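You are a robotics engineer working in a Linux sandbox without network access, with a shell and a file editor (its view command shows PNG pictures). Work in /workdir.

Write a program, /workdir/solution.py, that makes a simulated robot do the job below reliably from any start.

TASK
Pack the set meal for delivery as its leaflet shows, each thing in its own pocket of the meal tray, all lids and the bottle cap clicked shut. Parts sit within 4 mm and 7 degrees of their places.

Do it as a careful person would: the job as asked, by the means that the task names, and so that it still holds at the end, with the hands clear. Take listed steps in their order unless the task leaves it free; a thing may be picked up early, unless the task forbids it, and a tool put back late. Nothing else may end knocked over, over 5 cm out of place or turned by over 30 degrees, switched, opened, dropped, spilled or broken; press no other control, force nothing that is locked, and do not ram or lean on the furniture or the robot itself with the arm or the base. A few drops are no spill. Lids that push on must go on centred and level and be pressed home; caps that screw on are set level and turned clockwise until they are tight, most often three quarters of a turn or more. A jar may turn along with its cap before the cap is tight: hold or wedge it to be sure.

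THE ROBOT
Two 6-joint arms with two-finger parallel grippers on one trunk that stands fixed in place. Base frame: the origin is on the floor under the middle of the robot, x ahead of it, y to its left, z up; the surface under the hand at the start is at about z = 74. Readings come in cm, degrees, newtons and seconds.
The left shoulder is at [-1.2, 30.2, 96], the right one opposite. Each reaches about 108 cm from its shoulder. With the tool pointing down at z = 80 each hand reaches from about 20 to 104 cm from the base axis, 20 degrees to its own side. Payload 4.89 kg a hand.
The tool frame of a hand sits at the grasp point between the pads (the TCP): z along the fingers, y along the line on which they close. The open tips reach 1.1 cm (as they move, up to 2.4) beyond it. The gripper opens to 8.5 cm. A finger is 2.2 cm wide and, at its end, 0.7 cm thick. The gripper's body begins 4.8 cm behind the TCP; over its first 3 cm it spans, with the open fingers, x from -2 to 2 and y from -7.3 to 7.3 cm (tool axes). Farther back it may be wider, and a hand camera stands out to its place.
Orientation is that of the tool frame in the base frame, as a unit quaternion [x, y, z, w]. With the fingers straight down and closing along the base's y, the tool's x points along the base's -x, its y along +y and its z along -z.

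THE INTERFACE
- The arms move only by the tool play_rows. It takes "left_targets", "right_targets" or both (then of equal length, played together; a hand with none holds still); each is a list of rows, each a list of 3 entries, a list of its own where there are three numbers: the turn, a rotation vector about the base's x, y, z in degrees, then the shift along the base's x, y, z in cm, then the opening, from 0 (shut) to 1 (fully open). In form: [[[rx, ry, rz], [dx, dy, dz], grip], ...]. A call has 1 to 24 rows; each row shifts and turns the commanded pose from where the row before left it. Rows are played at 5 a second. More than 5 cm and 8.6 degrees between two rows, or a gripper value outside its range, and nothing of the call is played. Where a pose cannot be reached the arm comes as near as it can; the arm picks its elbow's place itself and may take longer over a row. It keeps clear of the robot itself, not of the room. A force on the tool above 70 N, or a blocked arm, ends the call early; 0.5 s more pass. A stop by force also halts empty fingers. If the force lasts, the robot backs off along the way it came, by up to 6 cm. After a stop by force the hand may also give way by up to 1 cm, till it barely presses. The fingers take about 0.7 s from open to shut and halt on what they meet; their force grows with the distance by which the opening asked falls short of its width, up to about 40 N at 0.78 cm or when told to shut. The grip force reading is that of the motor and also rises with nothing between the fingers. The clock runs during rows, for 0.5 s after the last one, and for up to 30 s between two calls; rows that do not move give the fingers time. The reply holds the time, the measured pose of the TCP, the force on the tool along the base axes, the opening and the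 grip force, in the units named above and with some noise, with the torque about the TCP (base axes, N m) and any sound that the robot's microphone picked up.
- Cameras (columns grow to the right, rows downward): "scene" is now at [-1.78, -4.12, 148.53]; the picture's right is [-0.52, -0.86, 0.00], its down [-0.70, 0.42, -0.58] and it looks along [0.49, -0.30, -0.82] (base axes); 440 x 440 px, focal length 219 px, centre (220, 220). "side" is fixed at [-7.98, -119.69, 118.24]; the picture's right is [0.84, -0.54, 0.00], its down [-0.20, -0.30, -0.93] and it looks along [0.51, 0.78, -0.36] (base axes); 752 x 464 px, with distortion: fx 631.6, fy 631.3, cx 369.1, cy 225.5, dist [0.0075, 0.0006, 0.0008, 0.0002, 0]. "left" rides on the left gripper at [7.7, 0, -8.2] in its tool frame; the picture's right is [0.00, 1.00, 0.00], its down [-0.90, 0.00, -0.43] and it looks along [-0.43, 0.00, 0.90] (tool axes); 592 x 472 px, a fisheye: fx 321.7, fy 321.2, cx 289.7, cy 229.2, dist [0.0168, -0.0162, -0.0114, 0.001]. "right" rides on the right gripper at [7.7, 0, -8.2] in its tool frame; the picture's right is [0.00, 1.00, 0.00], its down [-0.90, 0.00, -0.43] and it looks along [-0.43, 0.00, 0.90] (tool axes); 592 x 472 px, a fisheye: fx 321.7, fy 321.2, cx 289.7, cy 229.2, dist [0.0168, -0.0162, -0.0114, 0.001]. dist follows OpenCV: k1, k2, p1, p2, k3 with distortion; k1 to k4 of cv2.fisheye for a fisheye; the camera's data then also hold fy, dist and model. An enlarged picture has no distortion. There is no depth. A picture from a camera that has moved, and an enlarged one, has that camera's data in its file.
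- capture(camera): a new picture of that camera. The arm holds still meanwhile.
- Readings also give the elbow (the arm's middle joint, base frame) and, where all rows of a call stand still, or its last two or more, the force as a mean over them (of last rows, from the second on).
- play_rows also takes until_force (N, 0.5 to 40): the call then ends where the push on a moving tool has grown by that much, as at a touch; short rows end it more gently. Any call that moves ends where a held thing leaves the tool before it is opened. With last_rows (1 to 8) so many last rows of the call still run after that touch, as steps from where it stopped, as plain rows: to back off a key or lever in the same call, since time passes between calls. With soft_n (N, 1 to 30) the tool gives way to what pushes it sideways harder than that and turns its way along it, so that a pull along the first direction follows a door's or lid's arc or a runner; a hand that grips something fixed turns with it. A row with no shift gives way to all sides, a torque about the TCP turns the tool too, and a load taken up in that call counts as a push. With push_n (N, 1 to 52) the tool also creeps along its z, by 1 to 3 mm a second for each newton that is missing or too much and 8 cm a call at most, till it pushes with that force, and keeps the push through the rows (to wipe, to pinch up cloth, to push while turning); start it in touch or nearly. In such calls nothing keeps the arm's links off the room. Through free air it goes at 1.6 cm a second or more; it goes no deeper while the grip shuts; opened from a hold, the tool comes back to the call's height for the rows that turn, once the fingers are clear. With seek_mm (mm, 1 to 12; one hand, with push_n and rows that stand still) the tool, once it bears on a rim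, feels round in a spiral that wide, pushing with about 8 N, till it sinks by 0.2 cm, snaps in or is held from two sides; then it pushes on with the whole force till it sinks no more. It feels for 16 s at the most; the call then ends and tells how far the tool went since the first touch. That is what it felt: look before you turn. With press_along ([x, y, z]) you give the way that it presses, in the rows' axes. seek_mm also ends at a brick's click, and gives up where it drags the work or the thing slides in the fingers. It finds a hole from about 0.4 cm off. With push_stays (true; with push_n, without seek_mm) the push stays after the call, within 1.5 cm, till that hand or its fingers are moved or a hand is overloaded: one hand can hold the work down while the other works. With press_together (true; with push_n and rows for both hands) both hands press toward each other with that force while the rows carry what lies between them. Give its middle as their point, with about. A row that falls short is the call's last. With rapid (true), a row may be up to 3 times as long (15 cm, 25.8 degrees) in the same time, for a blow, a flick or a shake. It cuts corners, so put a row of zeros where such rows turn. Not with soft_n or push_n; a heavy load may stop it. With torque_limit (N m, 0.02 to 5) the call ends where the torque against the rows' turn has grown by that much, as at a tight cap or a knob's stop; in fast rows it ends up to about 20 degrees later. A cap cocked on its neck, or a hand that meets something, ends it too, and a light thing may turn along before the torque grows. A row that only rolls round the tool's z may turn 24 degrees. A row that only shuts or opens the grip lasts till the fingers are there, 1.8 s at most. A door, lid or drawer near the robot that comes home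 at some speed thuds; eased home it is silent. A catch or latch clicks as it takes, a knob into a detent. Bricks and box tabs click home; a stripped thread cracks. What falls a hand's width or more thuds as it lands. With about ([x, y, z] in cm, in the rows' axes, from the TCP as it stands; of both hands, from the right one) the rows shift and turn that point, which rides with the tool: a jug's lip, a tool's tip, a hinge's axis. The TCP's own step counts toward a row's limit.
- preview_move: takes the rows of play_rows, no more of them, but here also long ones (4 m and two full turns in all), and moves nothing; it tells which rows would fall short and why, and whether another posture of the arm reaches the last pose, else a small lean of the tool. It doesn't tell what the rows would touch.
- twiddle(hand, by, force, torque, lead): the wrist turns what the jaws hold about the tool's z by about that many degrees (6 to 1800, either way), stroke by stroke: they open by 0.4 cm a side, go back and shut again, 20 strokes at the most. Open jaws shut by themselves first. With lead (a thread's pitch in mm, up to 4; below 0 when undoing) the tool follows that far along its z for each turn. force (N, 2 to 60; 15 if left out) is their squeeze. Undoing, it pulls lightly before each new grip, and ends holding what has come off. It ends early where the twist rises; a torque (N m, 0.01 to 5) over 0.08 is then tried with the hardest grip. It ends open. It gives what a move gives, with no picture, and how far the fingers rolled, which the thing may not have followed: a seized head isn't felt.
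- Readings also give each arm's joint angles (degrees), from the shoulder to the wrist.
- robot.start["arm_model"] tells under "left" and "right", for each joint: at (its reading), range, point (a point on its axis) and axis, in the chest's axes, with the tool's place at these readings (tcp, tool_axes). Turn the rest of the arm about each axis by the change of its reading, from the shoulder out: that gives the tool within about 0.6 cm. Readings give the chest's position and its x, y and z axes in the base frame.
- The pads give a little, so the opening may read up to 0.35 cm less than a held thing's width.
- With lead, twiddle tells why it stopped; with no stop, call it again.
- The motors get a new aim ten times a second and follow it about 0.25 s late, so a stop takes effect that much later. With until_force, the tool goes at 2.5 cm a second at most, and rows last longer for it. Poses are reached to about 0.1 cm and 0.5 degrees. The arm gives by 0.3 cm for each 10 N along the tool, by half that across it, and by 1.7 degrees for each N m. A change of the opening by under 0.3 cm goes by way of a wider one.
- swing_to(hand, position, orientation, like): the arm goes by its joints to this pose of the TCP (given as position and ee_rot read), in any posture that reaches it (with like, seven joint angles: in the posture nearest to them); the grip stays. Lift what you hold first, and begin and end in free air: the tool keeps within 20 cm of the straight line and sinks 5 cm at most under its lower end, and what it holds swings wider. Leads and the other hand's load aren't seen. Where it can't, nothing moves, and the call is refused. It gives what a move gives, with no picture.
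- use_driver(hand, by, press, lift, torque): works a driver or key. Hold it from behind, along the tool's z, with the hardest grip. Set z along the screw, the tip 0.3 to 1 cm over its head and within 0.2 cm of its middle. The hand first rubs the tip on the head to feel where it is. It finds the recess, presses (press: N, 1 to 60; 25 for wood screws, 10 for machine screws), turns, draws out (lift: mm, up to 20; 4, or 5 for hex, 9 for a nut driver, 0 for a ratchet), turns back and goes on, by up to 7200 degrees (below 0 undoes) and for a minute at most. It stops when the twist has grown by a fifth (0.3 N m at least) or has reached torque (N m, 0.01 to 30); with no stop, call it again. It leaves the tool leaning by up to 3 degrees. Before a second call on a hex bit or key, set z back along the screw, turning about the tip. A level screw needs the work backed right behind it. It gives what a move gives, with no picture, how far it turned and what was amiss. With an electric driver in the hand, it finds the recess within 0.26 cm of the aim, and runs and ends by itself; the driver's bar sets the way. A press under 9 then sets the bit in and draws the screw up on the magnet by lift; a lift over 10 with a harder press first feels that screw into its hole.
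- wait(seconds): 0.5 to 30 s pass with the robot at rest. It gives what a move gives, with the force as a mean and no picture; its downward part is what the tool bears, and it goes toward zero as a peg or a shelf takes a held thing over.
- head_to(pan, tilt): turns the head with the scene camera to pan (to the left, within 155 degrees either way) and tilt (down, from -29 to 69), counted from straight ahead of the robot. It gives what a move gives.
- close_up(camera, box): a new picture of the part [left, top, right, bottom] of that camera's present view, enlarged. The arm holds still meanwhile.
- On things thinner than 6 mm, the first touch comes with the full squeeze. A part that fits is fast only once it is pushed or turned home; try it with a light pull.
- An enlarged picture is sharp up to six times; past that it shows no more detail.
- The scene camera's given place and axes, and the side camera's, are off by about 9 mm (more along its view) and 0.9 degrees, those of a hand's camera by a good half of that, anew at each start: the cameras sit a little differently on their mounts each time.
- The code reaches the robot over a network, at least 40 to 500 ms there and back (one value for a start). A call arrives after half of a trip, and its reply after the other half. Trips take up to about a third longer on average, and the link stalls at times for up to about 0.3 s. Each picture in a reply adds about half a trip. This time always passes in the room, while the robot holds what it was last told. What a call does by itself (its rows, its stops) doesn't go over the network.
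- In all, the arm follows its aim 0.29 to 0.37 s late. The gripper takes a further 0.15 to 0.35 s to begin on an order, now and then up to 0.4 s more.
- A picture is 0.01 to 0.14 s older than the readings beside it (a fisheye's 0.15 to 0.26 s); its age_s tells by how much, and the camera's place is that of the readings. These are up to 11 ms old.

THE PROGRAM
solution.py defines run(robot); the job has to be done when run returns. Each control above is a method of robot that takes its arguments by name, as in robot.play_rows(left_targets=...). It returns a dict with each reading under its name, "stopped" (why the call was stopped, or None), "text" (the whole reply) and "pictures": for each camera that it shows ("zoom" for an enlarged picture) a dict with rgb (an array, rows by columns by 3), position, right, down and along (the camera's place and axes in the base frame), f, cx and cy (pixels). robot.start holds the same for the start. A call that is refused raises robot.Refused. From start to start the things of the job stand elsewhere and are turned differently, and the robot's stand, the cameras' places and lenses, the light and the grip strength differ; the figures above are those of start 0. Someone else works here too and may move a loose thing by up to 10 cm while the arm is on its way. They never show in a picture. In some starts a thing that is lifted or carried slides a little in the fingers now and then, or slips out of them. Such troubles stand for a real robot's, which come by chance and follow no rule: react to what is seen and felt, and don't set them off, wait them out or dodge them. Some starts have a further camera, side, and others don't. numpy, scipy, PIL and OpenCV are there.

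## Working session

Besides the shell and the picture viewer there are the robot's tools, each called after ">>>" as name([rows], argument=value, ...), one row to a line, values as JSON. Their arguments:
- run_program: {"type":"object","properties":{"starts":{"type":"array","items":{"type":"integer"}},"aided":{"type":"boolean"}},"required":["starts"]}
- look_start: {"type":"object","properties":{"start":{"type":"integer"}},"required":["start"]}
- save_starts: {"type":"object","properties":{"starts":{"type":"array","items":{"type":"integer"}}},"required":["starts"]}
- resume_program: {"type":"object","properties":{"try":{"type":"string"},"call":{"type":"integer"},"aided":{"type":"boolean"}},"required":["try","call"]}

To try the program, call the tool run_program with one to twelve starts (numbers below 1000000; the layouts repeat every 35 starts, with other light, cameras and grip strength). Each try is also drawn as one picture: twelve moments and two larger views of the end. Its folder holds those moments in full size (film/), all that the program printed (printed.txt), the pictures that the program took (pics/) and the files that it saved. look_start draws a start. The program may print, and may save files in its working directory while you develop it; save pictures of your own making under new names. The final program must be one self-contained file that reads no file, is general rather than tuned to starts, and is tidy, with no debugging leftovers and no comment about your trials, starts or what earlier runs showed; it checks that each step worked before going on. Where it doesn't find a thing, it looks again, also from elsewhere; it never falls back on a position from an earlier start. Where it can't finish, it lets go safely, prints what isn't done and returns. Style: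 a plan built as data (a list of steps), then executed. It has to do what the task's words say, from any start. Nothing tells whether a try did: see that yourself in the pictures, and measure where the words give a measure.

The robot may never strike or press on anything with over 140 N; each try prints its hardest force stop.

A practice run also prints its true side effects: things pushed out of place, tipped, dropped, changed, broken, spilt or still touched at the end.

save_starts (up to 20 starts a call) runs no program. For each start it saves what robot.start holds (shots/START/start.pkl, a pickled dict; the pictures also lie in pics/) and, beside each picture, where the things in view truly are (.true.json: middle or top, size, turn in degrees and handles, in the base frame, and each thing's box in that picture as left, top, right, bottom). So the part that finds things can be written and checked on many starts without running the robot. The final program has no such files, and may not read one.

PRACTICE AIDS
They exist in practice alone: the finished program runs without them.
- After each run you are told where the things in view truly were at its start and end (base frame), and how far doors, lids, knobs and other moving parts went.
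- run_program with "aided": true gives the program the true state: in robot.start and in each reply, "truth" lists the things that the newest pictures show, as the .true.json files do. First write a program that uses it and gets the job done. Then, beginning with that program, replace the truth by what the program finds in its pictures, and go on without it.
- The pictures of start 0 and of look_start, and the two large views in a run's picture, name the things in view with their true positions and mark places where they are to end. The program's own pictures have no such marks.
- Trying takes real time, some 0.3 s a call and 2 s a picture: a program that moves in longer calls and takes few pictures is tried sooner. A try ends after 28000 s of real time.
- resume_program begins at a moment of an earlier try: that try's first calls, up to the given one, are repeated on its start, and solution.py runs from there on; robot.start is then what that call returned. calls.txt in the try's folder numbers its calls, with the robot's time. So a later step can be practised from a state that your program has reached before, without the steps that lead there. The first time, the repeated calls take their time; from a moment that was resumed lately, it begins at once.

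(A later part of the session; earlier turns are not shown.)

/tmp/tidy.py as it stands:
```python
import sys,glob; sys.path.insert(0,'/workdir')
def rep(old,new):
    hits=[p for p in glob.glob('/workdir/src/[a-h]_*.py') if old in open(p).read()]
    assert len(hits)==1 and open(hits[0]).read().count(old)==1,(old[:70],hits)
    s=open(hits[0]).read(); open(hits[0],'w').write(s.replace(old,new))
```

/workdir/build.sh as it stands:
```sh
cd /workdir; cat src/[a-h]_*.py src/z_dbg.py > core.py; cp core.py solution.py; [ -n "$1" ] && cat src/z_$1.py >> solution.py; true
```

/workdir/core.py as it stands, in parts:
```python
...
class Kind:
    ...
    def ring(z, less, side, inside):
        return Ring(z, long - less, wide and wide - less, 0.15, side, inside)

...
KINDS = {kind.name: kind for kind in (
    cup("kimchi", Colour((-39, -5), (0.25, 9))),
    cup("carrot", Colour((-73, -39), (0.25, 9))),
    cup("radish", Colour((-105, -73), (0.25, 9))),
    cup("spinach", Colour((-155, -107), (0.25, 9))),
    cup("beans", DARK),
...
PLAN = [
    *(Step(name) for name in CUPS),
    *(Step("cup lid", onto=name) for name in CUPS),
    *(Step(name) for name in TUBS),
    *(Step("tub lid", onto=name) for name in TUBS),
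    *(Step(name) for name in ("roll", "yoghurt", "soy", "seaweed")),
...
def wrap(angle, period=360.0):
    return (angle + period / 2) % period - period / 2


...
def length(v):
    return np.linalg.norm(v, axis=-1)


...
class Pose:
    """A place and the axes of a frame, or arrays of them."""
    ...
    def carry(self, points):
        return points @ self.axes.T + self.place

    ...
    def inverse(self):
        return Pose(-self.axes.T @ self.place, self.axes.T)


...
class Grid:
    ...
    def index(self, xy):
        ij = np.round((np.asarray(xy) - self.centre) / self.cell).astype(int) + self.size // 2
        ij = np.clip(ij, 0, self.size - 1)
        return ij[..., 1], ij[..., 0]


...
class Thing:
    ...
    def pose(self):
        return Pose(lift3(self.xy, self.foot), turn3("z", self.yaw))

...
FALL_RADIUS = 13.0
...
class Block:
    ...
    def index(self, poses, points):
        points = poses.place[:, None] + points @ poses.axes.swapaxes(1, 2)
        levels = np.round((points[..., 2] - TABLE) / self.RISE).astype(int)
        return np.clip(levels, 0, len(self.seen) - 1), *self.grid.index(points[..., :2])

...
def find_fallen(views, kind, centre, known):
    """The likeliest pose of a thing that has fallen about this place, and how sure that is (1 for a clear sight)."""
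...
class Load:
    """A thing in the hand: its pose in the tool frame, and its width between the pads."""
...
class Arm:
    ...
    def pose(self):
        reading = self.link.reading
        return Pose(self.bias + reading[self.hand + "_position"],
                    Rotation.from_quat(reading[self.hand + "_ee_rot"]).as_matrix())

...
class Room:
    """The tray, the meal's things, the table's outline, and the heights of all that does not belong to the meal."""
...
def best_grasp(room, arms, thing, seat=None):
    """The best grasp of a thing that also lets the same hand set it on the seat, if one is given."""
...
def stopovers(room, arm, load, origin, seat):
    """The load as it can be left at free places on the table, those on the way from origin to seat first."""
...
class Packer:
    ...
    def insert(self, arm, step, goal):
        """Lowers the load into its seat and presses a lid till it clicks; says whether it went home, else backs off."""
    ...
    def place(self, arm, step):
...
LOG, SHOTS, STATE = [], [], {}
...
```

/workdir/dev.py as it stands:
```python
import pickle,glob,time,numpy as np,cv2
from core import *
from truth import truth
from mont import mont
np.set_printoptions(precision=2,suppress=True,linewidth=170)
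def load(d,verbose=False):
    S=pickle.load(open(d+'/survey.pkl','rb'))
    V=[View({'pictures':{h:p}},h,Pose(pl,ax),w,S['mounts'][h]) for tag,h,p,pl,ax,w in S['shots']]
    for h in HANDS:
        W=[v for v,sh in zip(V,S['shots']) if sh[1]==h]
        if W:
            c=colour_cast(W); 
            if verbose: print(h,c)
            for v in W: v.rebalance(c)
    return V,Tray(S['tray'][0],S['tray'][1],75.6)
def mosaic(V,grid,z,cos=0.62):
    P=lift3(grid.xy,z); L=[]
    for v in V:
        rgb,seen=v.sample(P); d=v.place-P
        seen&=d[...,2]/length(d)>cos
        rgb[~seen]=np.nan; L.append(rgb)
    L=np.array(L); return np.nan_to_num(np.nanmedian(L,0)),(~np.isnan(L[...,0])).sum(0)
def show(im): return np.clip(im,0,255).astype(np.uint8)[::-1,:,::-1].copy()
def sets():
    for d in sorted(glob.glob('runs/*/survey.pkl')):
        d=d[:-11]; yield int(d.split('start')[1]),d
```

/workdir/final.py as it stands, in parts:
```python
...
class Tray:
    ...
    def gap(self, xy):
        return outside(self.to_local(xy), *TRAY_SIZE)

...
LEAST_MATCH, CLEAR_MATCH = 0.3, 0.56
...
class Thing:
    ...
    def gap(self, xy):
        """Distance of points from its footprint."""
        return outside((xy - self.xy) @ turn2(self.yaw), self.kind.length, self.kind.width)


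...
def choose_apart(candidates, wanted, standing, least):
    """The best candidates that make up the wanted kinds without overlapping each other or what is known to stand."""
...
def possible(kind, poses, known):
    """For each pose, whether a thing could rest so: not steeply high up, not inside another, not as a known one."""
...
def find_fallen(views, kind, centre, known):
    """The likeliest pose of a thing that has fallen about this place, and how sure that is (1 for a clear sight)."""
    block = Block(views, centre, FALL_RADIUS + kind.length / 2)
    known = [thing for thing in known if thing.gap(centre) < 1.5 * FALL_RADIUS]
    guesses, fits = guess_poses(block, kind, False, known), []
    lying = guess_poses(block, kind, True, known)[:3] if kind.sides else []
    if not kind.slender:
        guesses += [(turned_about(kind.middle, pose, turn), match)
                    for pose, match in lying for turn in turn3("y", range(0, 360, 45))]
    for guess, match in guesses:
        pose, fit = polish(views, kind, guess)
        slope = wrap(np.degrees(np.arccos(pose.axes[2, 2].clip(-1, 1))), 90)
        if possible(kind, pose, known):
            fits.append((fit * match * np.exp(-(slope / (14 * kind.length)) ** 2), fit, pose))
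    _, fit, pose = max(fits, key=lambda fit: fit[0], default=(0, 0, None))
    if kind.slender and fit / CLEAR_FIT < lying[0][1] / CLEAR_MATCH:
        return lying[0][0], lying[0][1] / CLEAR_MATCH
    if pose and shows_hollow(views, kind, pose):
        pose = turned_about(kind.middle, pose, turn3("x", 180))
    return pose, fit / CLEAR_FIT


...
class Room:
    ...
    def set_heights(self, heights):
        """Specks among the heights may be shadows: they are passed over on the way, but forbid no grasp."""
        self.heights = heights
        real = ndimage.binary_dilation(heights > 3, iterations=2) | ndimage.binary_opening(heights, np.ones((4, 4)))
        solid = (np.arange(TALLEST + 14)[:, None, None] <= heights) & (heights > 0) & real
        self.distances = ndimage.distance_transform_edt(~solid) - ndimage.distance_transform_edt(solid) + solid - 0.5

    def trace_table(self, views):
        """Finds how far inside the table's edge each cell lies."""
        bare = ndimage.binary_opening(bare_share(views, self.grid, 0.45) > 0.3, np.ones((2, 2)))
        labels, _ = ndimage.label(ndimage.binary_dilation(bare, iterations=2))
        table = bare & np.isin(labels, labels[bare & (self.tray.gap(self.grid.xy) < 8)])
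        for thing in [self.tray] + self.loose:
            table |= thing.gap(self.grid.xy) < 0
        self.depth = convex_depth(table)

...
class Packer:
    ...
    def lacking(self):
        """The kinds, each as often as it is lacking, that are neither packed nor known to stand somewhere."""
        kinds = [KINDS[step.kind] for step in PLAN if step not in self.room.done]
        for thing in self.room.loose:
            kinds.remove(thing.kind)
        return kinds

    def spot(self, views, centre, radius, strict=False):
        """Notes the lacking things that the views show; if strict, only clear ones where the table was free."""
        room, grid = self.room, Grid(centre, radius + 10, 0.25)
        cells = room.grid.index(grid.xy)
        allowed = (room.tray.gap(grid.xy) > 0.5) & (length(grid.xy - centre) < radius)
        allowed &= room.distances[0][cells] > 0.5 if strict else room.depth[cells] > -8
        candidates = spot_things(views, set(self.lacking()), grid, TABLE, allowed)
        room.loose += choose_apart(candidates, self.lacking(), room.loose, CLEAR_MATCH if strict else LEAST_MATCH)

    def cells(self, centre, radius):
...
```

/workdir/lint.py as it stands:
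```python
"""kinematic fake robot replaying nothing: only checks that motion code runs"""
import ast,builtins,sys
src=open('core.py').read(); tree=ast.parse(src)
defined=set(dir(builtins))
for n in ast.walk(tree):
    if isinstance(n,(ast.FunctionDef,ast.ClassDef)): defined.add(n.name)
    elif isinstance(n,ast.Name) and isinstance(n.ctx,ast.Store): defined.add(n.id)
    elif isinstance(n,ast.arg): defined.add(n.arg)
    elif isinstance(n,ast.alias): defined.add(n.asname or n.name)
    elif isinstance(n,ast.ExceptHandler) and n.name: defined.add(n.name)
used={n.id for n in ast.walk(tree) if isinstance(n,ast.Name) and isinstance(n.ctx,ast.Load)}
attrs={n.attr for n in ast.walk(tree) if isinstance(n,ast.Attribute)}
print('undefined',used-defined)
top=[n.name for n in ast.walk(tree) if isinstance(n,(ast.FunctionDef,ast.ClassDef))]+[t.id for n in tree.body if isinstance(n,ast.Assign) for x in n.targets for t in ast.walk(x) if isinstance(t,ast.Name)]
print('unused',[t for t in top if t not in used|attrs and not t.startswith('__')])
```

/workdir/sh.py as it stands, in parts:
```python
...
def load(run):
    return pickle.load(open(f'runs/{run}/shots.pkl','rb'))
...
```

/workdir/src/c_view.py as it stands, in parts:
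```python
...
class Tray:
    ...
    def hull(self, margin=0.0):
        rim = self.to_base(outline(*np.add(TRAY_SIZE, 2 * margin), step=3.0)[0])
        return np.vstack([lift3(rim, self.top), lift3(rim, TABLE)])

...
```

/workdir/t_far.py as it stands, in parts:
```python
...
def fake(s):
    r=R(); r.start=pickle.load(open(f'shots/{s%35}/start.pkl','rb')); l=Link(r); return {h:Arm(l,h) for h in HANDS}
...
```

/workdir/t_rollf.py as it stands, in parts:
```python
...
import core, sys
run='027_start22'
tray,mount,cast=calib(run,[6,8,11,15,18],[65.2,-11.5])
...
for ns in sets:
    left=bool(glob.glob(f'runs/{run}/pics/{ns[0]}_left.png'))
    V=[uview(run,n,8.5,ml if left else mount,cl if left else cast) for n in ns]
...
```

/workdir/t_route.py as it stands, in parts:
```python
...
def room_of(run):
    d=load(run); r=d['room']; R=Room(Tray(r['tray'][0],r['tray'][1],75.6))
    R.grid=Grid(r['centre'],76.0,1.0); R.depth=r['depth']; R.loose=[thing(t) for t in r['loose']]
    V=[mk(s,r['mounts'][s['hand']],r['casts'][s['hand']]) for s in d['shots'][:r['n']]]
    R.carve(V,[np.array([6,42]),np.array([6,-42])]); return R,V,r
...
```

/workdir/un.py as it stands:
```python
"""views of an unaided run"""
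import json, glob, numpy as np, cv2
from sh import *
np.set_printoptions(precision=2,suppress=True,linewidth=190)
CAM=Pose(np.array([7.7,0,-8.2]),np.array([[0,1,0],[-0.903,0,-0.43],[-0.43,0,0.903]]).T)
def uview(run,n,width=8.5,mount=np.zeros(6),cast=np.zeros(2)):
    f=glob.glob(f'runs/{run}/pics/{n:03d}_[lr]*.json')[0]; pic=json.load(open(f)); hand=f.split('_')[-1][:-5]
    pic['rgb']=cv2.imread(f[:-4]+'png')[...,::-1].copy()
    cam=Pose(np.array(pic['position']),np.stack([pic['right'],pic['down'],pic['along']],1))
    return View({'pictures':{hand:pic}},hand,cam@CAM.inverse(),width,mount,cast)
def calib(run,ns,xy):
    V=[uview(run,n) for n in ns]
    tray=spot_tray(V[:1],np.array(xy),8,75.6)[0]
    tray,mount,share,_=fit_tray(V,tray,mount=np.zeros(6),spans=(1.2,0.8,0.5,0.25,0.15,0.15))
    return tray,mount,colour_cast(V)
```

```bash
cd /workdir && cat > /tmp/e2.py <<'EOF'
import sys; sys.path.insert(0,'/tmp')
from tidy import rep
rep('''    @property
    def middle(self):
''','''    @property
    def rounded(self):
        """Whether it looks the same however it has rolled about its length."""
        return any(ring.bulge for ring in self.rings)

    @property
    def middle(self):
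''')
rep("""    low = np.r_[block.grid.centre - FALL_RADIUS""","""    tipping[0] *= not kind.rounded
    low = np.r_[block.grid.centre - FALL_RADIUS""")
rep("""    shifts, turns = 0.4 * np.eye(6)[:3], np.hstack([np.zeros((3, 3)), pose.axes.T])[:3 if kind.width else 2]
""","""    shifts = 0.4 * np.eye(6)[:3]
    turns = np.hstack([np.zeros((3, 3)), pose.axes.T])[[not kind.rounded, True, kind.width > 0]]
""")
EOF
python /tmp/e2.py && sh build.sh && cp final.py solution.py && (OPENBLAS_NUM_THREADS=1 python t_tr3.py > /tmp/tr3.txt 2>&1 &) ; cat > t_rollg.py <<'EOF'
from un import *
import core, sys
run='027_start22'
tray,mount,cast=calib(run,[6,8,11,15,18],[65.2,-11.5])
trl,ml,cl=calib(run,[24,27,29,33,36],[65.2,-11.5])
R=Room(tray); R.done=PLAN[:14]; kind=KINDS['roll']
names=sorted(glob.glob(f'runs/{run}/pics/*.png')); nums=[int(f.split('/')[-1][:3]) for f in names]
ims=[]
for n0 in (367,378,400+6,417,432,443,465,490,511,522,544,556,576,752,772,791,809,828,839,858,877,895):
    ns=nums[nums.index(n0):][:5]
    if n0>700: R.done=[s for s in PLAN if s.kind!='roll']
    left=bool(glob.glob(f'runs/{run}/pics/{ns[0]}_left.png'))
    V=[uview(run,n,8.5,ml if left else mount,cl if left else cast) for n in ns]
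    centre=np.mean([v.tool.place[:2] for v in V],0)
    core.SHOTS[:]=[dict(tags=[],truth=None)]
    p,s=find_fallen(V,kind,centre,R.packed)
    fits=core.SHOTS[-1]['tags'][0][5]
    print(n0,centre,' | '.join('%s pitch %.0f fit %.2f match %.2f'%(Pose(*q).carry(kind.middle),np.degrees(np.arcsin(q[1][2,0])),b,a/b) for a,b,q in fits[:2]))
EOF
OPENBLAS_NUM_THREADS=1 python t_rollg.py
```

```text
367 [54.23  5.44] [54.16  5.5  75.86] pitch -0 fit 0.42 match 0.71 | [54.16  5.5  75.86] pitch 0 fit 0.42 match 0.68
378 [53.84  7.36] [54.13  5.48 75.85] pitch -0 fit 0.46 match 0.70 | [54.13  5.48 75.85] pitch 0 fit 0.46 match 0.68
406 [52.12  4.25] [54.03  5.62 75.84] pitch 0 fit 0.32 match 0.63 | [54.03  5.62 75.84] pitch -0 fit 0.32 match 0.62
417 [51.55  3.64] [53.99  5.61 75.84] pitch -0 fit 0.34 match 0.62 | [54.    5.61 75.84] pitch -0 fit 0.34 match 0.59
432 [70.31 -6.07] [72.66 -6.15 79.6 ] pitch -12 fit 0.23 match 0.67 | [72.84 -5.03 79.33] pitch -21 fit 0.22 match 0.65
443 [56.66  2.71] [53.97  5.61 75.76] pitch -0 fit 0.49 match 0.57 | [54.01  5.63 75.76] pitch -0 fit 0.46 match 0.57
465 [69.38 -6.56] [72.46 -5.85 79.35] pitch -18 fit 0.21 match 0.69 | [ 65.29 -18.71  76.75] pitch -2 fit 0.30 match 0.47
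490 [ 64.75 -18.99] [71.86 -7.27 79.35] pitch 14 fit 0.28 match 0.30 | [77.16 -6.1  77.57] pitch -4 fit 0.30 match 0.22
511 [76.53 -6.03] [87.99  6.47 80.86] pitch 4 fit 0.25 match 0.56 | [73.43 -5.15 79.34] pitch 10 fit 0.21 match 0.61
522 [84.43  6.37] [73.9  -4.28 79.88] pitch 8 fit 0.30 match 0.74 | [73.68 -3.72 80.36] pitch -16 fit 0.23 match 0.75
544 [74.63 -5.66] [72.72 -4.89 79.54] pitch 22 fit 0.27 match 0.56 | [72.04 -5.65 80.11] pitch -23 fit 0.27 match 0.56
556 [80.44  1.98] [74.02 -4.53 80.32] pitch -15 fit 0.33 match 0.75 | [73.96 -4.56 80.84] pitch -20 fit 0.26 match 0.74
576 [73.48 -5.23] [71.91 -5.58 79.56] pitch -24 fit 0.27 match 0.61 | [85.65  6.72 79.31] pitch 5 fit 0.19 match 0.58
752 [54.39  5.53] [54.24  5.45 75.89] pitch -0 fit 0.37 match 0.70 | [54.25  5.45 75.89] pitch 0 fit 0.36 match 0.68
772 [67.14 -5.75] [54.44  5.4  76.05] pitch -1 fit 0.57 match 0.49 | [ 64.87 -18.44  77.25] pitch 1 fit 0.39 match 0.48
791 [70.69 -5.01] [73.64 -5.02 79.48] pitch -21 fit 0.24 match 0.68 | [72.05 -5.99 79.69] pitch -20 fit 0.23 match 0.64
809 [71.67 -5.59] [72.81 -5.4  79.53] pitch -16 fit 0.21 match 0.66 | [72.09 -6.15 80.  ] pitch -17 fit 0.20 match 0.62
828 [73.34 -6.4 ] [86.34  6.46 79.9 ] pitch -4 fit 0.18 match 0.57 | [86.78  6.59 80.48] pitch 9 fit 0.17 match 0.57
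839 [80.47  1.98] [73.01 -5.02 79.52] pitch 25 fit 0.36 match 0.72 | [73.37 -4.48 80.24] pitch 18 fit 0.30 match 0.74
858 [72.33 -5.05] [71.82 -5.98 79.63] pitch -20 fit 0.28 match 0.59 | [70.7  -6.96 79.35] pitch 3 fit 0.21 match 0.53
877 [72.02 -5.9 ] [70.84 -7.11 79.33] pitch 0 fit 0.31 match 0.52 | [71.51 -6.21 79.37] pitch -20 fit 0.25 match 0.59
895 [71.69 -5.43] [71.43 -6.15 80.  ] pitch -17 fit 0.26 match 0.61 | [70.72 -6.83 79.62] pitch -1 fit 0.28 match 0.53
```

```bash
cd /workdir && cat > /tmp/e3.py <<'EOF'
import sys; sys.path.insert(0,'/tmp')
from tidy import rep
rep("""        if possible(kind, pose, known):
""","""        if kind.rounded and any(thing.gap(pose.place[:2]) < 0 for thing in known):
            fit *= 0.6  # its soft outline is easily mimicked by what lies below
        if possible(kind, pose, known):
""")
rep("""    def trace_table(self, views):
""","""    def add(self, things):
        \"\"\"Notes loose things. What was taken for something foreign, just where one is clearly seen, is that thing.\"\"\"
        self.loose += things
        own = np.zeros(self.heights.shape, bool)
        for thing in things:
            own |= (thing.score > CLEAR_MATCH) & (thing.gap(self.grid.xy) < 3) & (self.heights < thing.kind.height + 4)
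        self.set_heights(np.where(own, 0, self.heights))

    def trace_table(self, views):
""")
rep("""        room.loose += choose_apart(candidates, self.lacking(), room.loose, CLEAR_MATCH if strict else LEAST_MATCH)
""","""        room.add(choose_apart(candidates, self.lacking(), room.loose, CLEAR_MATCH if strict else LEAST_MATCH))
""")
EOF
python /tmp/e3.py && sh build.sh && cp final.py solution.py && python lint.py; sleep 100; cat /tmp/tr3.txt; cat > /tmp/q.py <<'EOF'
import pickle,numpy as np
np.set_printoptions(precision=2,suppress=True,linewidth=170)
o=pickle.load(open('/tmp/tr3.pkl','rb'))
ok=np.array([r[3][0,1] for r in o]); print('true share',np.sort(ok)[:10], 'err',np.sort([r[3][0,0] for r in o])[-8:])
bad=[(round(row[1],2),int(row[2]),round(row[0],2),r[0],r[1],r[2]) for r in o for row in r[3][1:] if row[0]>0.35]
print(len(bad),sorted(bad)[-12:])
EOF
python /tmp/q.py
```

```text
undefined set()
unused []
273
true share [0.5  0.53 0.58 0.59 0.61 0.61 0.62 0.64 0.66 0.71] err [0.23 0.23 0.24 0.24 0.24 0.24 0.25 0.26]
733 [(np.float64(0.2), 153, np.float64(0.82), '020_start74', 62, 'tub lid'), (np.float64(0.21), 97, np.float64(1.56), '024_start187', 80, 'cap'), (np.float64(0.22), 70, np.float64(1.41), '024_start180', 86, 'cap'), (np.float64(0.23), 76, np.float64(0.45), '020_start74', 79, 'roll'), (np.float64(0.23), 80, np.float64(1.42), '024_start186', 90, 'cap'), (np.float64(0.23), 89, np.float64(1.79), '024_start191', 80, 'cap'), (np.float64(0.25), 67, np.float64(0.76), '024_start194', 80, 'cutlery'), (np.float64(0.27), 184, np.float64(0.78), '024_start191', 65, 'tub lid'), (np.float64(0.29), 134, np.float64(1.44), '024_start180', 54, 'omelette'), (np.float64(0.42), 140, np.float64(1.43), '024_start194', 54, 'omelette'), (np.float64(0.57), 39, np.float64(0.81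), '024_start194', 81, 'cutlery'), (np.float64(0.6), 70, np.float64(0.89), '020_start77', 78, 'cutlery')]
```

```bash
cd /workdir && cat t_route.py | head -30; cat t_plan.py | head -50; python - <<'EOF'
import json,glob
for s in range(20):
    for f in glob.glob(f'shots/{s}/pics/000_scene.true.json'):
        T=json.load(open(f)); T=T['things'] if isinstance(T,dict) else T
        print(s,[(t['centre'][:2],t['yaw']) for t in T if t['name']=='meal tray'],[t['centre'][:2] for t in T if t['name'] in('cutlery box',)])
EOF
```

```text
import sys, time, pickle
from sh import *
from dev import mosaic, show
from t_far import fake
np.set_printoptions(precision=1,suppress=True,linewidth=170)
def room_of(run):
    d=load(run); r=d['room']; R=Room(Tray(r['tray'][0],r['tray'][1],75.6))
    R.grid=Grid(r['centre'],76.0,1.0); R.depth=r['depth']; R.loose=[thing(t) for t in r['loose']]
    V=[mk(s,r['mounts'][s['hand']],r['casts'][s['hand']]) for s in d['shots'][:r['n']]]
    R.carve(V,[np.array([6,42]),np.array([6,-42])]); return R,V,r
def put(arm,pose,width):
    arm.link.reading=dict(arm.link.reading); rd=arm.link.reading
    rd[arm.hand+'_position']=pose.place; rd[arm.hand+'_ee_rot']=Rotation.from_matrix(pose.axes).as_quat(); rd[arm.hand+'_opening']=width
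if __name__=='__main__':
  run=sys.argv[1]; R,V,r=room_of(run); A=list(fake(int(run.split('start')[1])).values())
  for a in A: a.calibrated=r['cal'].get(a.hand)
  g=Grid(R.grid.centre,58,0.125); im=np.ascontiguousarray(np.clip(mosaic(V,g,75)[0],0,255).astype(np.uint8))
  H=R.heights[R.grid.index(g.xy)]; im[(H>0)&(H<26)&((np.indices(H.shape).sum(0)%4)==0)]=(255,0,255)
  P=Packer.__new__(Packer); P.room=R
  for step in PLAN:
    seat=R.seat(step); T=[t for t in R.loose if t.kind is seat.kind]
    G=[x for x in (best_grasp(R,A,t,seat) for t in T) if x]
    if not G: R.loose.remove(T[0]); R.done.append(step); continue
    x=min(G,key=lambda x:x.cost); a=x.arm; a.load=None; a.opening=x.opening
    t0=time.time(); w0=route(R,a,(x.thing.pose@x.pose).raised(x.rise)); t1=time.time()
    put(a,x.thing.pose@x.pose,x.span); R.loose.remove(x.thing); a.load=Load(seat.kind,x.pose.inverse(),x.span); a.opening=0
    goal=P.lookout(a,best_release(R,a,a.load,seat)[0]@x.pose)
    t2=time.time(); w=route(R,a,goal); t3=time.time()
    feet=np.array([(p@a.load.pose).place for p in w]); gaps=R.clearance(a,Pose.stack(w),x.span,a.load)
    print('%-8s %s n %d/%d rows %d t %.2f %.2f mingap %.1f'%(step.kind,a.hand[0],len(w0),len(w),len(a.rows_through(w)),t1-t0,t3-t2,gaps[1:].min()),' '.join('%.0f'%h for h in feet[:,2]-74))
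from t_far import *
import sys,core
def room_of(s,d):
    V,tray=load(d); R=Room(tray); F=pickle.load(open(d+'/found.pkl','rb'))
    F=[replace(f,kind=KINDS[f.kind.name]) for f in F]
    R.loose=choose_apart(F,[KINDS[p.kind] for p in PLAN],[]); R.trace_table(V); R.carve(V,[np.array([6,42]),np.array([6,-42])])
    return R
def dry(s,R,A):
    o='%d: '%s; t0=time.time()
    for step in PLAN:
        seat=R.seat(step); T=[t for t in R.loose if t.kind is seat.kind]
        G=[g for g in (best_grasp(R,A,t,seat) for t in T) if g]
        if not G:
            G=[g for g in (best_grasp(R,A,t) for t in T) if g]
            if not G: o+='[%s UNREACHABLE] '%step.kind; R.loose.remove(T[0]); R.done.append(step); continue
            g=min(G,key=lambda g:g.cost); st=next(stopovers(R,A,g,seat),None)
            o+='[RELAY %s %s l%.0f y%.0f c%.1f -> %s] '%(step.kind,g.arm.hand[0],g.pose.lean,wrap(g.pose.yaw,180),g.cost,st and (st[0].xy.round(),st[0].yaw,round(st[1],1)))
            R.loose.remove(g.thing); R.done.append(step); continue
        g=min(G,key=lambda g:g.cost); R.loose.remove(g.thing); R.done.append(step)
        o+='%s %s%s %.1f, '%(step.kind[:4],g.arm.hand[0],'%+.0f'%g.pose.lean if abs(g.pose.lean)>1 else '',g.cost)
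    print(o,'%.0fs'%(time.time()-t0),flush=True)
if __name__=='__main__':
  for s,d in list(sets())[:9]:
    if len(sys.argv)>1 and str(s) not in sys.argv[1:]: continue
    R=room_of(s,d); A=list(fake(s).values())
    for a in A: a.calibrated=length(R.tray.xy-a.base[:2])<88
    dry(s,R,A)
0 [([50.9, -38.3], -87.0)] [[59.2, -72.0]]
1 [([62.9, 5.8], -89.0)] [[76.5, -25.8]]
2 [([72.0, -2.6], -89.0)] [[96.0, -39.5]]
3 [([48.9, -49.3], -90.0)] [[75.8, -78.0]]
4 [([73.9, -3.9], -95.0)] [[85.4, -33.1]]
5 [([52.0, -54.3], -89.0)] [[74.2, -88.9]]
6 [([52.5, -41.8], -3.0)] [[62.6, -71.2]]
7 [([56.7, 2.7], -93.0)] [[82.9, -28.1]]
8 [([46.4, -43.0], -87.0)] [[60.6, -77.9]]
9 [([75.3, -5.3], -2.0)] [[89.3, -39.8]]
10 [([65.4, 7.1], 44.0)] [[97.8, -3.5]]
11 [([69.3, 0.8], -42.0)] [[99.2, -7.1]]
12 [([47.5, -38.1], -92.0)] [[66.2, -68.9]]
13 [([47.4, -44.5], -89.0)] [[62.5, -73.1]]
14 [([51.5, -2.5], -93.0)] [[68.0, -37.4]]
15 [([69.2, -11.6], -46.0)] [[102.8, -25.6]]
16 [([68.7, -1.6], -45.0)] [[102.8, -11.0]]
17 [([67.0, 12.7], -45.0)] [[101.7, 1.4]]
18 [([71.4, -3.4], -90.0)] [[89.5, -33.3]]
19 [([67.0, -8.5], -45.0)] [[105.3, -20.4]]
```

```bash
cd /workdir && cat > t_turns.py <<'EOF'
from t_route import *
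def dry(tag,R,A):
    o='%s: '%tag; t0=time.time()
    for step in PLAN:
        seat=R.seat(step); T=[t for t in R.loose if t.kind is seat.kind]
        G=[g for g in (best_grasp(R,A,t,seat) for t in T) if g]
        if not G:
            G=[g for g in (best_grasp(R,A,t) for t in T) if g]
            if not G: o+='[%s UNREACHABLE] '%step.kind; R.loose.remove(T[0]); R.done.append(step); continue
            g=min(G,key=lambda g:g.cost); R.loose.remove(g.thing); load=Load(seat.kind,g.pose.inverse(),g.span)
            import itertools
            st=next((s for s in itertools.islice(stopovers(R,g.arm,load,g.thing.xy,seat),60) if best_grasp(R,A,s,seat)),None)
            o+='[relay %s %s] '%(step.kind,'ok' if st else 'NONE'); R.done.append(step); continue
        g=min(G,key=lambda g:g.cost); R.loose.remove(g.thing); R.done.append(step)
        if g.cost>4: o+='%s %s%+.0f %.1f, '%(step.kind,g.arm.hand[0],g.pose.lean,g.cost)
    print(o,'%.0fs'%(time.time()-t0),flush=True)
for run in sys.argv[1:]:
    R0,V,r=room_of(run); s=int(run.split('start')[1])%35; A=list(fake(s).values())
    for a in A: a.calibrated=r['cal'].get(a.hand)
    for turn in (90,180,270):
        R=copy(R0); R.loose=list(R0.loose); R.done=[]; R.tray=replace(R0.tray,yaw=R0.tray.yaw+turn)
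        if turn!=180:
            for k,t in enumerate(R.loose):
                t=R.loose[k]=replace(t)
                while R.tray.gap(t.hull()[:,:2]).min()<2: t.xy=t.xy+0.3*(t.xy-R.tray.xy)/length(t.xy-R.tray.xy)
        dry('%d %+d (%.0f)'%(s,turn,wrap(R.tray.yaw)),R,A)
EOF
export OPENBLAS_NUM_THREADS=1; (timeout 550 python t_turns.py 024_start180 024_start185 024_start186 024_start187 024_start191 024_start194 > /tmp/o1.txt 2>&1 &); timeout 550 python t_turns.py 025_start177 025_start183 025_start190 025_start192 020_start74 021_start109 > /tmp/o2.txt 2>&1; sleep 5; cat /tmp/o1.txt /tmp/o2.txt
```

```text
5 +90 (1):  1s
5 +180 (91):  1s
5 +270 (-179):  1s
10 +90 (134): [rice UNREACHABLE] cutlery l+30 11.8,  2s
10 +180 (-136): [rice UNREACHABLE] cutlery l+30 11.4,  2s
10 +270 (-46): [rice UNREACHABLE] cutlery l+30 11.6,  2s
11 +90 (48): [relay tub lid ok] cutlery r+22 4.1,  2s
11 +180 (138): [relay tub lid ok] cutlery r+22 4.3,  2s
11 +270 (-132): [relay tub lid ok] cutlery r+22 4.1,  2s
12 +90 (-2):  2s
12 +180 (88):  2s
12 +270 (178):  2s
16 +90 (45): [relay cutlery ok]  2s
16 +180 (135): [relay cutlery ok]  2s
16 +270 (-135): [relay cutlery ok]  2s
19 +90 (45): cutlery r+22 5.8,  2s
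19 +180 (135): cutlery r+22 5.6,  2s
19 +270 (-135): cutlery r+22 5.5,  2s
2 +90 (2):  1s
2 +180 (92):  1s
2 +270 (-178):  2s
8 +90 (4):  2s
8 +180 (94):  2s
8 +270 (-176):  2s
15 +90 (44): cutlery r+30 5.1,  2s
15 +180 (134): cutlery r+30 5.0,  2s
15 +270 (-136): cutlery r+30 4.9,  2s
17 +90 (45): tub lid r+30 4.1, seaweed r+15 4.6, cutlery l+30 7.4,  2s
17 +180 (135): cutlery l+30 7.2,  2s
17 +270 (-135): tub lid r+30 4.1, cutlery l+30 7.2,  2s
4 +90 (-5):  2s
4 +180 (85):  1s
4 +270 (175):  2s
4 +90 (-5):  1s
4 +180 (85):  1s
4 +270 (175):  2s
```

```bash
cd /workdir && sh build.sh
```

```text
(no output)
```

>>> run_program(starts=[22,21,57,56,58,59], aided=true)

```text
start 22: the program ran to its end; ended at 861 s after 390 calls; force stops 0; side effects: none; picture: runs/028_start22/film.png
truly, at the start (base frame, cm): meal tray middle [65.2, -11.5, 74.8], turned -133.0 degrees; kimchi cup middle [26.9, 7.4, 75.9], turned 65.0 degrees; pickled radish cup middle [42.7, -7.1, 75.9], turned -72.0 degrees; spinach cup middle [50.1, 12.7, 75.9], turned 146.0 degrees; braised bean cup middle [47.7, 0.7, 75.9], turned -12.0 degrees; carrot salad cup middle [36.6, -0.1, 75.9], turned 55.0 degrees; rice tub middle [90.5, -19.4, 75.9], turned -42.0 degrees; rolled omelette tub middle [89.4, -43.5, 75.9], turned -56.0 degrees; foil rice roll middle [75.0, -37.0, 75.9], turned -44.0 degrees; yoghurt drink middle [34.5, 10.2, 77.7], turned 139.0 degrees; soy sauce bottle middle [44.7, 8.7, 76.5], turned 91.0 degrees; seaweed packet middle [80.9, -48.0, 76.2], turned -14.0 degrees; cutlery box middle [96.9, -16.0, 75.1], turned 133.0 degrees; round lid middle [56.2, 6.0, 74.5], turned 145.0 degrees; round lid middle [63.3, 13.2, 74.5], turned -46.0 degrees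; round lid middle [54.9, 18.9, 74.5], turned -47.0 degrees
truly, at the end (base frame, cm): meal tray middle [65.4, -11.5, 74.8], turned -133.0 degrees; kimchi cup middle [79.4, -9.7, 76.3], turned 72.0 degrees; pickled radish cup middle [74.4, -14.9, 76.3], turned -94.0 degrees; spinach cup middle [69.6, -20.3, 76.3], turned 133.0 degrees; braised bean cup middle [64.5, -25.6, 76.3], turned -25.0 degrees; carrot salad cup middle [58.5, -20.9, 76.3], turned 22.0 degrees; rice tub middle [72.7, -5.9, 76.3], turned 47.0 degrees; rolled omelette tub middle [64.7, -14.3, 76.3], turned 47.0 degrees; foil rice roll middle [66.4, -2.7, 76.3], turned 47.0 degrees; yoghurt drink middle [59.0, -10.4, 78.1], turned 136.0 degrees; soy sauce bottle middle [55.9, -13.7, 76.9], turned 138.0 degrees; seaweed packet middle [52.6, -16.5, 76.6], turned 48.0 degrees; cutlery box middle [59.9, -2.3, 75.5], turned 47.0 degrees; round lid middle [79.4, -9.7, 77.9], turned 133.0 degrees; round lid middle [58.5, -20.9, 77.9], turned -79.0 degrees; round lid middle [69.6, -20.3, 77.9], turned -70.0 degrees
The meal is packed.
real 1080 s cpu 51 s, 83 pictures, 307 calls troubles 0

start 21: the program ran to its end; ended at 797 s after 384 calls; force stops 0; side effects: none; picture: runs/028_start21/film.png
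truly, at the start (base frame, cm): meal tray middle [45.9, -41.5, 74.8], turned -177.0 degrees; kimchi cup middle [40.7, -13.7, 75.9], turned -90.0 degrees; pickled radish cup middle [32.4, -21.6, 75.9], turned -78.0 degrees; spinach cup middle [76.5, -11.5, 75.9], turned -61.0 degrees; braised bean cup middle [49.6, -11.6, 75.9], turned -117.0 degrees; carrot salad cup middle [32.5, -8.6, 75.9], turned 35.0 degrees; rice tub middle [57.7, -62.1, 75.9], turned -102.0 degrees; rolled omelette tub middle [40.7, -82.5, 75.9], turned 59.0 degrees; foil rice roll middle [32.2, -68.3, 75.9], turned -120.0 degrees; yoghurt drink middle [30.5, 0.4, 77.7], turned -111.0 degrees; soy sauce bottle middle [26.1, -19.4, 76.5], turned 138.0 degrees; seaweed packet middle [31.4, -80.6, 76.2], turned 0.0 degrees; cutlery box middle [67.7, -77.5, 75.1], turned 143.0 degrees; round lid middle [45.5, -21.1, 74.5], turned -1.0 degrees; round lid middle [53.9, -21.5, 74.5], turned -86.0 degrees; round lid middle [62.0, -11.5, 74.5], turned -109.0 degrees
truly, at the end (base frame, cm): meal tray middle [46.0, -41.5, 74.8], turned -177.0 degrees; kimchi cup middle [57.3, -50.0, 76.3], turned -131.0 degrees; pickled radish cup middle [50.2, -50.3, 76.3], turned -115.0 degrees; spinach cup middle [42.8, -50.6, 76.3], turned 142.0 degrees; braised bean cup middle [35.8, -51.1, 76.3], turned 175.0 degrees; carrot salad cup middle [34.6, -43.4, 76.3], turned -41.0 degrees; rice tub middle [55.1, -42.5, 76.3], turned 3.0 degrees; rolled omelette tub middle [43.6, -43.1, 76.3], turned -177.0 degrees; foil rice roll middle [53.0, -35.8, 76.3], turned 3.0 degrees; yoghurt drink middle [42.2, -36.3, 78.1], turned -167.0 degrees; soy sauce bottle middle [37.5, -36.5, 76.9], turned 101.0 degrees;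 seaweed packet middle [33.3, -36.2, 76.6], turned -177.0 degrees; cutlery box middle [48.5, -30.8, 75.5], turned -177.0 degrees; round lid middle [57.3, -50.0, 77.9], turned -38.0 degrees; round lid middle [42.8, -50.6, 77.9], turned -157.0 degrees; round lid middle [34.6, -43.4, 77.9], turned -156.0 degrees
kimchi into its pocket: the kimchi may not be in its place
cup lid onto spinach: the cup lid slipped out of the fingers
The meal is packed.
real 1036 s cpu 83 s, 86 pictures, 298 calls troubles 3

start 57: the program ran to its end; ended at 915 s after 429 calls; force stops 0; side effects: none; picture: runs/028_start57/film.png
truly, at the start (base frame, cm): meal tray middle [65.2, -11.5, 74.8], turned -133.0 degrees; kimchi cup middle [26.9, 7.4, 75.9], turned 65.0 degrees; pickled radish cup middle [42.7, -7.1, 75.9], turned -72.0 degrees; spinach cup middle [50.1, 12.7, 75.9], turned 146.0 degrees; braised bean cup middle [47.7, 0.7, 75.9], turned -12.0 degrees; carrot salad cup middle [36.6, -0.1, 75.9], turned 55.0 degrees; rice tub middle [90.5, -19.4, 75.9], turned -42.0 degrees; rolled omelette tub middle [89.4, -43.5, 75.9], turned -56.0 degrees; foil rice roll middle [75.0, -37.0, 75.9], turned -44.0 degrees; yoghurt drink middle [34.5, 10.2, 77.7], turned 139.0 degrees; soy sauce bottle middle [44.7, 8.7, 76.5], turned 91.0 degrees; seaweed packet middle [80.9, -48.0, 76.2], turned -14.0 degrees; cutlery box middle [96.9, -16.0, 75.1], turned 133.0 degrees; round lid middle [56.2, 6.0, 74.5], turned 145.0 degrees; round lid middle [63.3, 13.2, 74.5], turned -46.0 degrees; round lid middle [54.9, 18.9, 74.5], turned -47.0 degrees
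truly, at the end (base frame, cm): meal tray middle [65.3, -11.5, 74.8], turned -133.0 degrees; kimchi cup middle [79.2, -9.7, 76.3], turned 72.0 degrees; pickled radish cup middle [74.3, -14.8, 76.3], turned -96.0 degrees; spinach cup middle [69.4, -20.1, 76.3], turned 133.0 degrees; braised bean cup middle [64.4, -25.5, 76.3], turned -25.0 degrees; carrot salad cup middle [58.3, -20.9, 76.3], turned 22.0 degrees; rice tub middle [72.6, -5.8, 76.3], turned 47.0 degrees; rolled omelette tub middle [64.6, -14.2, 76.3], turned 46.0 degrees; foil rice roll middle [66.2, -2.6, 76.3], turned 47.0 degrees; yoghurt drink middle [59.0, -10.3, 78.1], turned 136.0 degrees; soy sauce bottle middle [55.6, -13.7, 76.9], turned 148.0 degrees; seaweed packet middle [52.4, -16.4, 76.6], turned -133.0 degrees; cutlery box middle [59.8, -2.1, 75.5], turned 47.0 degrees; round lid middle [64.4, -25.5, 77.9], turned 122.0 degrees; round lid middle [58.3, -20.9, 77.9], turned -79.0 degrees; round lid middle [74.3, -14.8, 77.9], turned -72.0 degrees
omelette into its pocket: the omelette slipped out of the fingers
tub lid onto omelette: the tub lid slipped out of the fingers
The meal is packed.
real 1116 s cpu 72 s, 95 pictures, 334 calls troubles 4

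start 56: the program ran to its end; ended at 680 s after 349 calls; force stops 0; side effects: none; picture: runs/028_start56/film.png
truly, at the start (base frame, cm): meal tray middle [45.9, -41.5, 74.8], turned -177.0 degrees; kimchi cup middle [40.7, -13.7, 75.9], turned -90.0 degrees; pickled radish cup middle [32.4, -21.6, 75.9], turned -78.0 degrees; spinach cup middle [76.5, -11.5, 75.9], turned -61.0 degrees; braised bean cup middle [49.6, -11.6, 75.9], turned -117.0 degrees; carrot salad cup middle [32.5, -8.6, 75.9], turned 35.0 degrees; rice tub middle [57.7, -62.1, 75.9], turned -102.0 degrees; rolled omelette tub middle [40.7, -82.5, 75.9], turned 59.0 degrees; foil rice roll middle [32.2, -68.3, 75.9], turned -120.0 degrees; yoghurt drink middle [30.5, 0.4, 77.7], turned -111.0 degrees; soy sauce bottle middle [26.1, -19.4, 76.5], turned 138.0 degrees; seaweed packet middle [31.4, -80.6, 76.2], turned 0.0 degrees; cutlery box middle [67.7, -77.5, 75.1], turned 143.0 degrees; round lid middle [45.5, -21.1, 74.5], turned -1.0 degrees; round lid middle [53.9, -21.5, 74.5], turned -86.0 degrees; round lid middle [62.0, -11.5, 74.5], turned -109.0 degrees
truly, at the end (base frame, cm): meal tray middle [45.8, -41.5, 74.8], turned -177.0 degrees; kimchi cup middle [57.0, -50.0, 76.3], turned -137.0 degrees; pickled radish cup middle [49.9, -50.1, 76.3], turned -115.0 degrees; spinach cup middle [42.7, -50.7, 76.3], turned -179.0 degrees; braised bean cup middle [35.5, -51.0, 76.3], turned -174.0 degrees; carrot salad cup middle [34.4, -43.4, 76.3], turned -41.0 degrees; rice tub middle [55.0, -42.3, 76.3], turned 3.0 degrees; rolled omelette tub middle [43.2, -42.9, 76.3], turned -177.0 degrees; foil rice roll middle [52.8, -35.7, 76.3], turned 3.0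 degrees; yoghurt drink middle [42.1, -36.3, 78.1], turned -167.0 degrees; soy sauce bottle middle [37.3, -36.4, 76.9], turned 101.0 degrees; seaweed packet middle [33.1, -36.1, 76.6], turned -177.0 degrees; cutlery box middle [48.3, -30.9, 75.5], turned -177.0 degrees; round lid middle [57.0, -50.0, 77.9], turned -38.0 degrees; round lid middle [42.7, -50.7, 77.9], turned -133.0 degrees; round lid middle [34.4, -43.4, 77.9], turned -155.0 degrees
The meal is packed.
real 922 s cpu 41 s, 74 pictures, 275 calls troubles 0

start 58: the program ran to its end; ended at 904 s after 445 calls; force stops 0; side effects: none; picture: runs/028_start58/film.png
truly, at the start (base frame, cm): meal tray middle [68.4, -0.9, 74.8], turned -43.0 degrees; kimchi cup middle [58.8, 34.9, 75.9], turned 164.0 degrees; pickled radish cup middle [40.9, -1.9, 75.9], turned 26.0 degrees; spinach cup middle [48.2, 21.8, 75.9], turned -42.0 degrees; braised bean cup middle [45.7, 6.6, 75.9], turned -24.0 degrees; carrot salad cup middle [41.2, 14.7, 75.9], turned 140.0 degrees; rice tub middle [86.1, -14.6, 75.9], turned -45.0 degrees; rolled omelette tub middle [91.8, -34.3, 75.9], turned -49.0 degrees; foil rice roll middle [77.2, -29.9, 75.9], turned -52.0 degrees; yoghurt drink middle [53.1, 40.7, 77.7], turned 91.0 degrees; soy sauce bottle middle [35.8, 3.9, 76.5], turned 157.0 degrees; seaweed packet middle [87.1, -42.6, 76.2], turned -56.0 degrees; cutlery box middle [100.8, -8.5, 75.1], turned 173.0 degrees; round lid middle [52.3, 15.3, 74.5], turned -41.0 degrees; round lid middle [61.8, 24.1, 74.5], turned -30.0 degrees; round lid middle [53.7, 28.7, 74.5], turned -43.0 degrees
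truly, at the end (base frame, cm): meal tray middle [68.5, -0.9, 74.8], turned -43.0 degrees; kimchi cup middle [66.7, 13.1, 76.3], turned 144.0 degrees; pickled radish cup middle [72.1, 8.1, 76.3], turned 23.0 degrees; spinach cup middle [77.4, 3.1, 76.3], turned -55.0 degrees; braised bean cup middle [82.5, -1.8, 76.3], turned -17.0 degrees; carrot salad cup middle [77.9, -8.0, 76.3], turned 136.0 degrees; rice tub middle [63.0, 6.2, 76.3], turned -43.0 degrees; rolled omelette tub middle [71.3, -1.7, 76.3], turned -43.0 degrees; foil rice roll middle [59.4, 0.1, 76.3], turned -43.0 degrees; yoghurt drink middle [67.2, -7.4, 78.1], turned 38.0 degrees; soy sauce bottle middle [70.7, -10.4, 76.9], turned 163.0 degrees; seaweed packet middle [73.4, -13.7, 76.6], turned -44.0 degrees; cutlery box middle [59.1, -6.5, 75.5], turned 137.0 degrees; round lid middle [82.5, -1.8, 77.9], turned -44.0 degrees; round lid middle [77.9, -8.0, 77.9], turned -54.0 degrees; round lid middle [77.4, 3.1, 77.9], turned -66.0 degrees
soy into its pocket: the soy was not standing where it had been
cutlery into its pocket: the cutlery cannot be put in place as it is held
The meal is packed.
real 1089 s cpu 57 s, 93 pictures, 352 calls troubles 3

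start 59: the program ran to its end; ended at 981 s after 429 calls; force stops 0; side effects: none; picture: runs/028_start59/film.png
truly, at the start (base frame, cm): meal tray middle [70.6, -13.0, 74.8], turned -41.0 degrees; kimchi cup middle [44.8, 3.8, 75.9], turned -54.0 degrees; pickled radish cup middle [45.6, -8.3, 75.9], turned 170.0 degrees; spinach cup middle [51.4, 9.8, 75.9], turned -60.0 degrees; braised bean cup middle [50.8, -2.2, 75.9], turned -45.0 degrees; carrot salad cup middle [38.9, -1.8, 75.9], turned -119.0 degrees; rice tub middle [90.6, -27.1, 75.9], turned -52.0 degrees; rolled omelette tub middle [88.8, -51.0, 75.9], turned -69.0 degrees; foil rice roll middle [78.7, -39.6, 75.9], turned -48.0 degrees; yoghurt drink middle [62.5, 10.7, 77.7], turned 71.0 degrees; soy sauce bottle middle [29.8, 2.8, 76.5], turned -25.0 degrees; seaweed packet middle [99.0, -39.1, 76.2], turned -21.0 degrees; cutlery box middle [99.6, -25.1, 75.1], turned -47.0 degrees; round lid middle [56.4, 3.4, 74.5], turned -46.0 degrees; round lid middle [56.8, 30.8, 74.5], turned -140.0 degrees; round lid middle [56.2, 18.6, 74.5], turned -171.0 degrees
truly, at the end (base frame, cm): meal tray middle [70.6, -13.0, 74.8], turned -41.0 degrees; kimchi cup middle [68.5, 0.8, 76.3], turned -35.0 degrees; pickled radish cup middle [73.9, -3.8, 76.3], turned 159.0 degrees; spinach cup middle [79.2, -8.7, 76.3], turned -81.0 degrees; braised bean cup middle [84.8, -13.3, 76.3], turned -67.0 degrees; carrot salad cup middle [80.2, -19.6, 76.3], turned -150.0 degrees; rice tub middle [64.9, -6.0, 76.3], turned -41.0 degrees; rolled omelette tub middle [73.4, -13.7, 76.3], turned -41.0 degrees; foil rice roll middle [61.5, -12.4, 76.3], turned -41.0 degrees; yoghurt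 drink middle [69.7, -19.4, 78.1], turned 60.0 degrees; soy sauce bottle middle [73.2, -22.4, 76.9], turned -87.0 degrees; seaweed packet middle [76.1, -25.7, 76.6], turned 139.0 degrees; cutlery box middle [61.6, -18.9, 75.5], turned 139.0 degrees; round lid middle [79.2, -8.7, 77.9], turned -58.0 degrees; round lid middle [80.2, -19.6, 77.9], turned 178.0 degrees; round lid middle [84.8, -13.3, 77.9], turned 157.0 degrees
tub lid onto omelette: the tub lid was not gripped
cutlery into its pocket: the cutlery cannot be put in place as it is held
The meal is packed.
real 1172 s cpu 61 s, 92 pictures, 337 calls troubles 3
```

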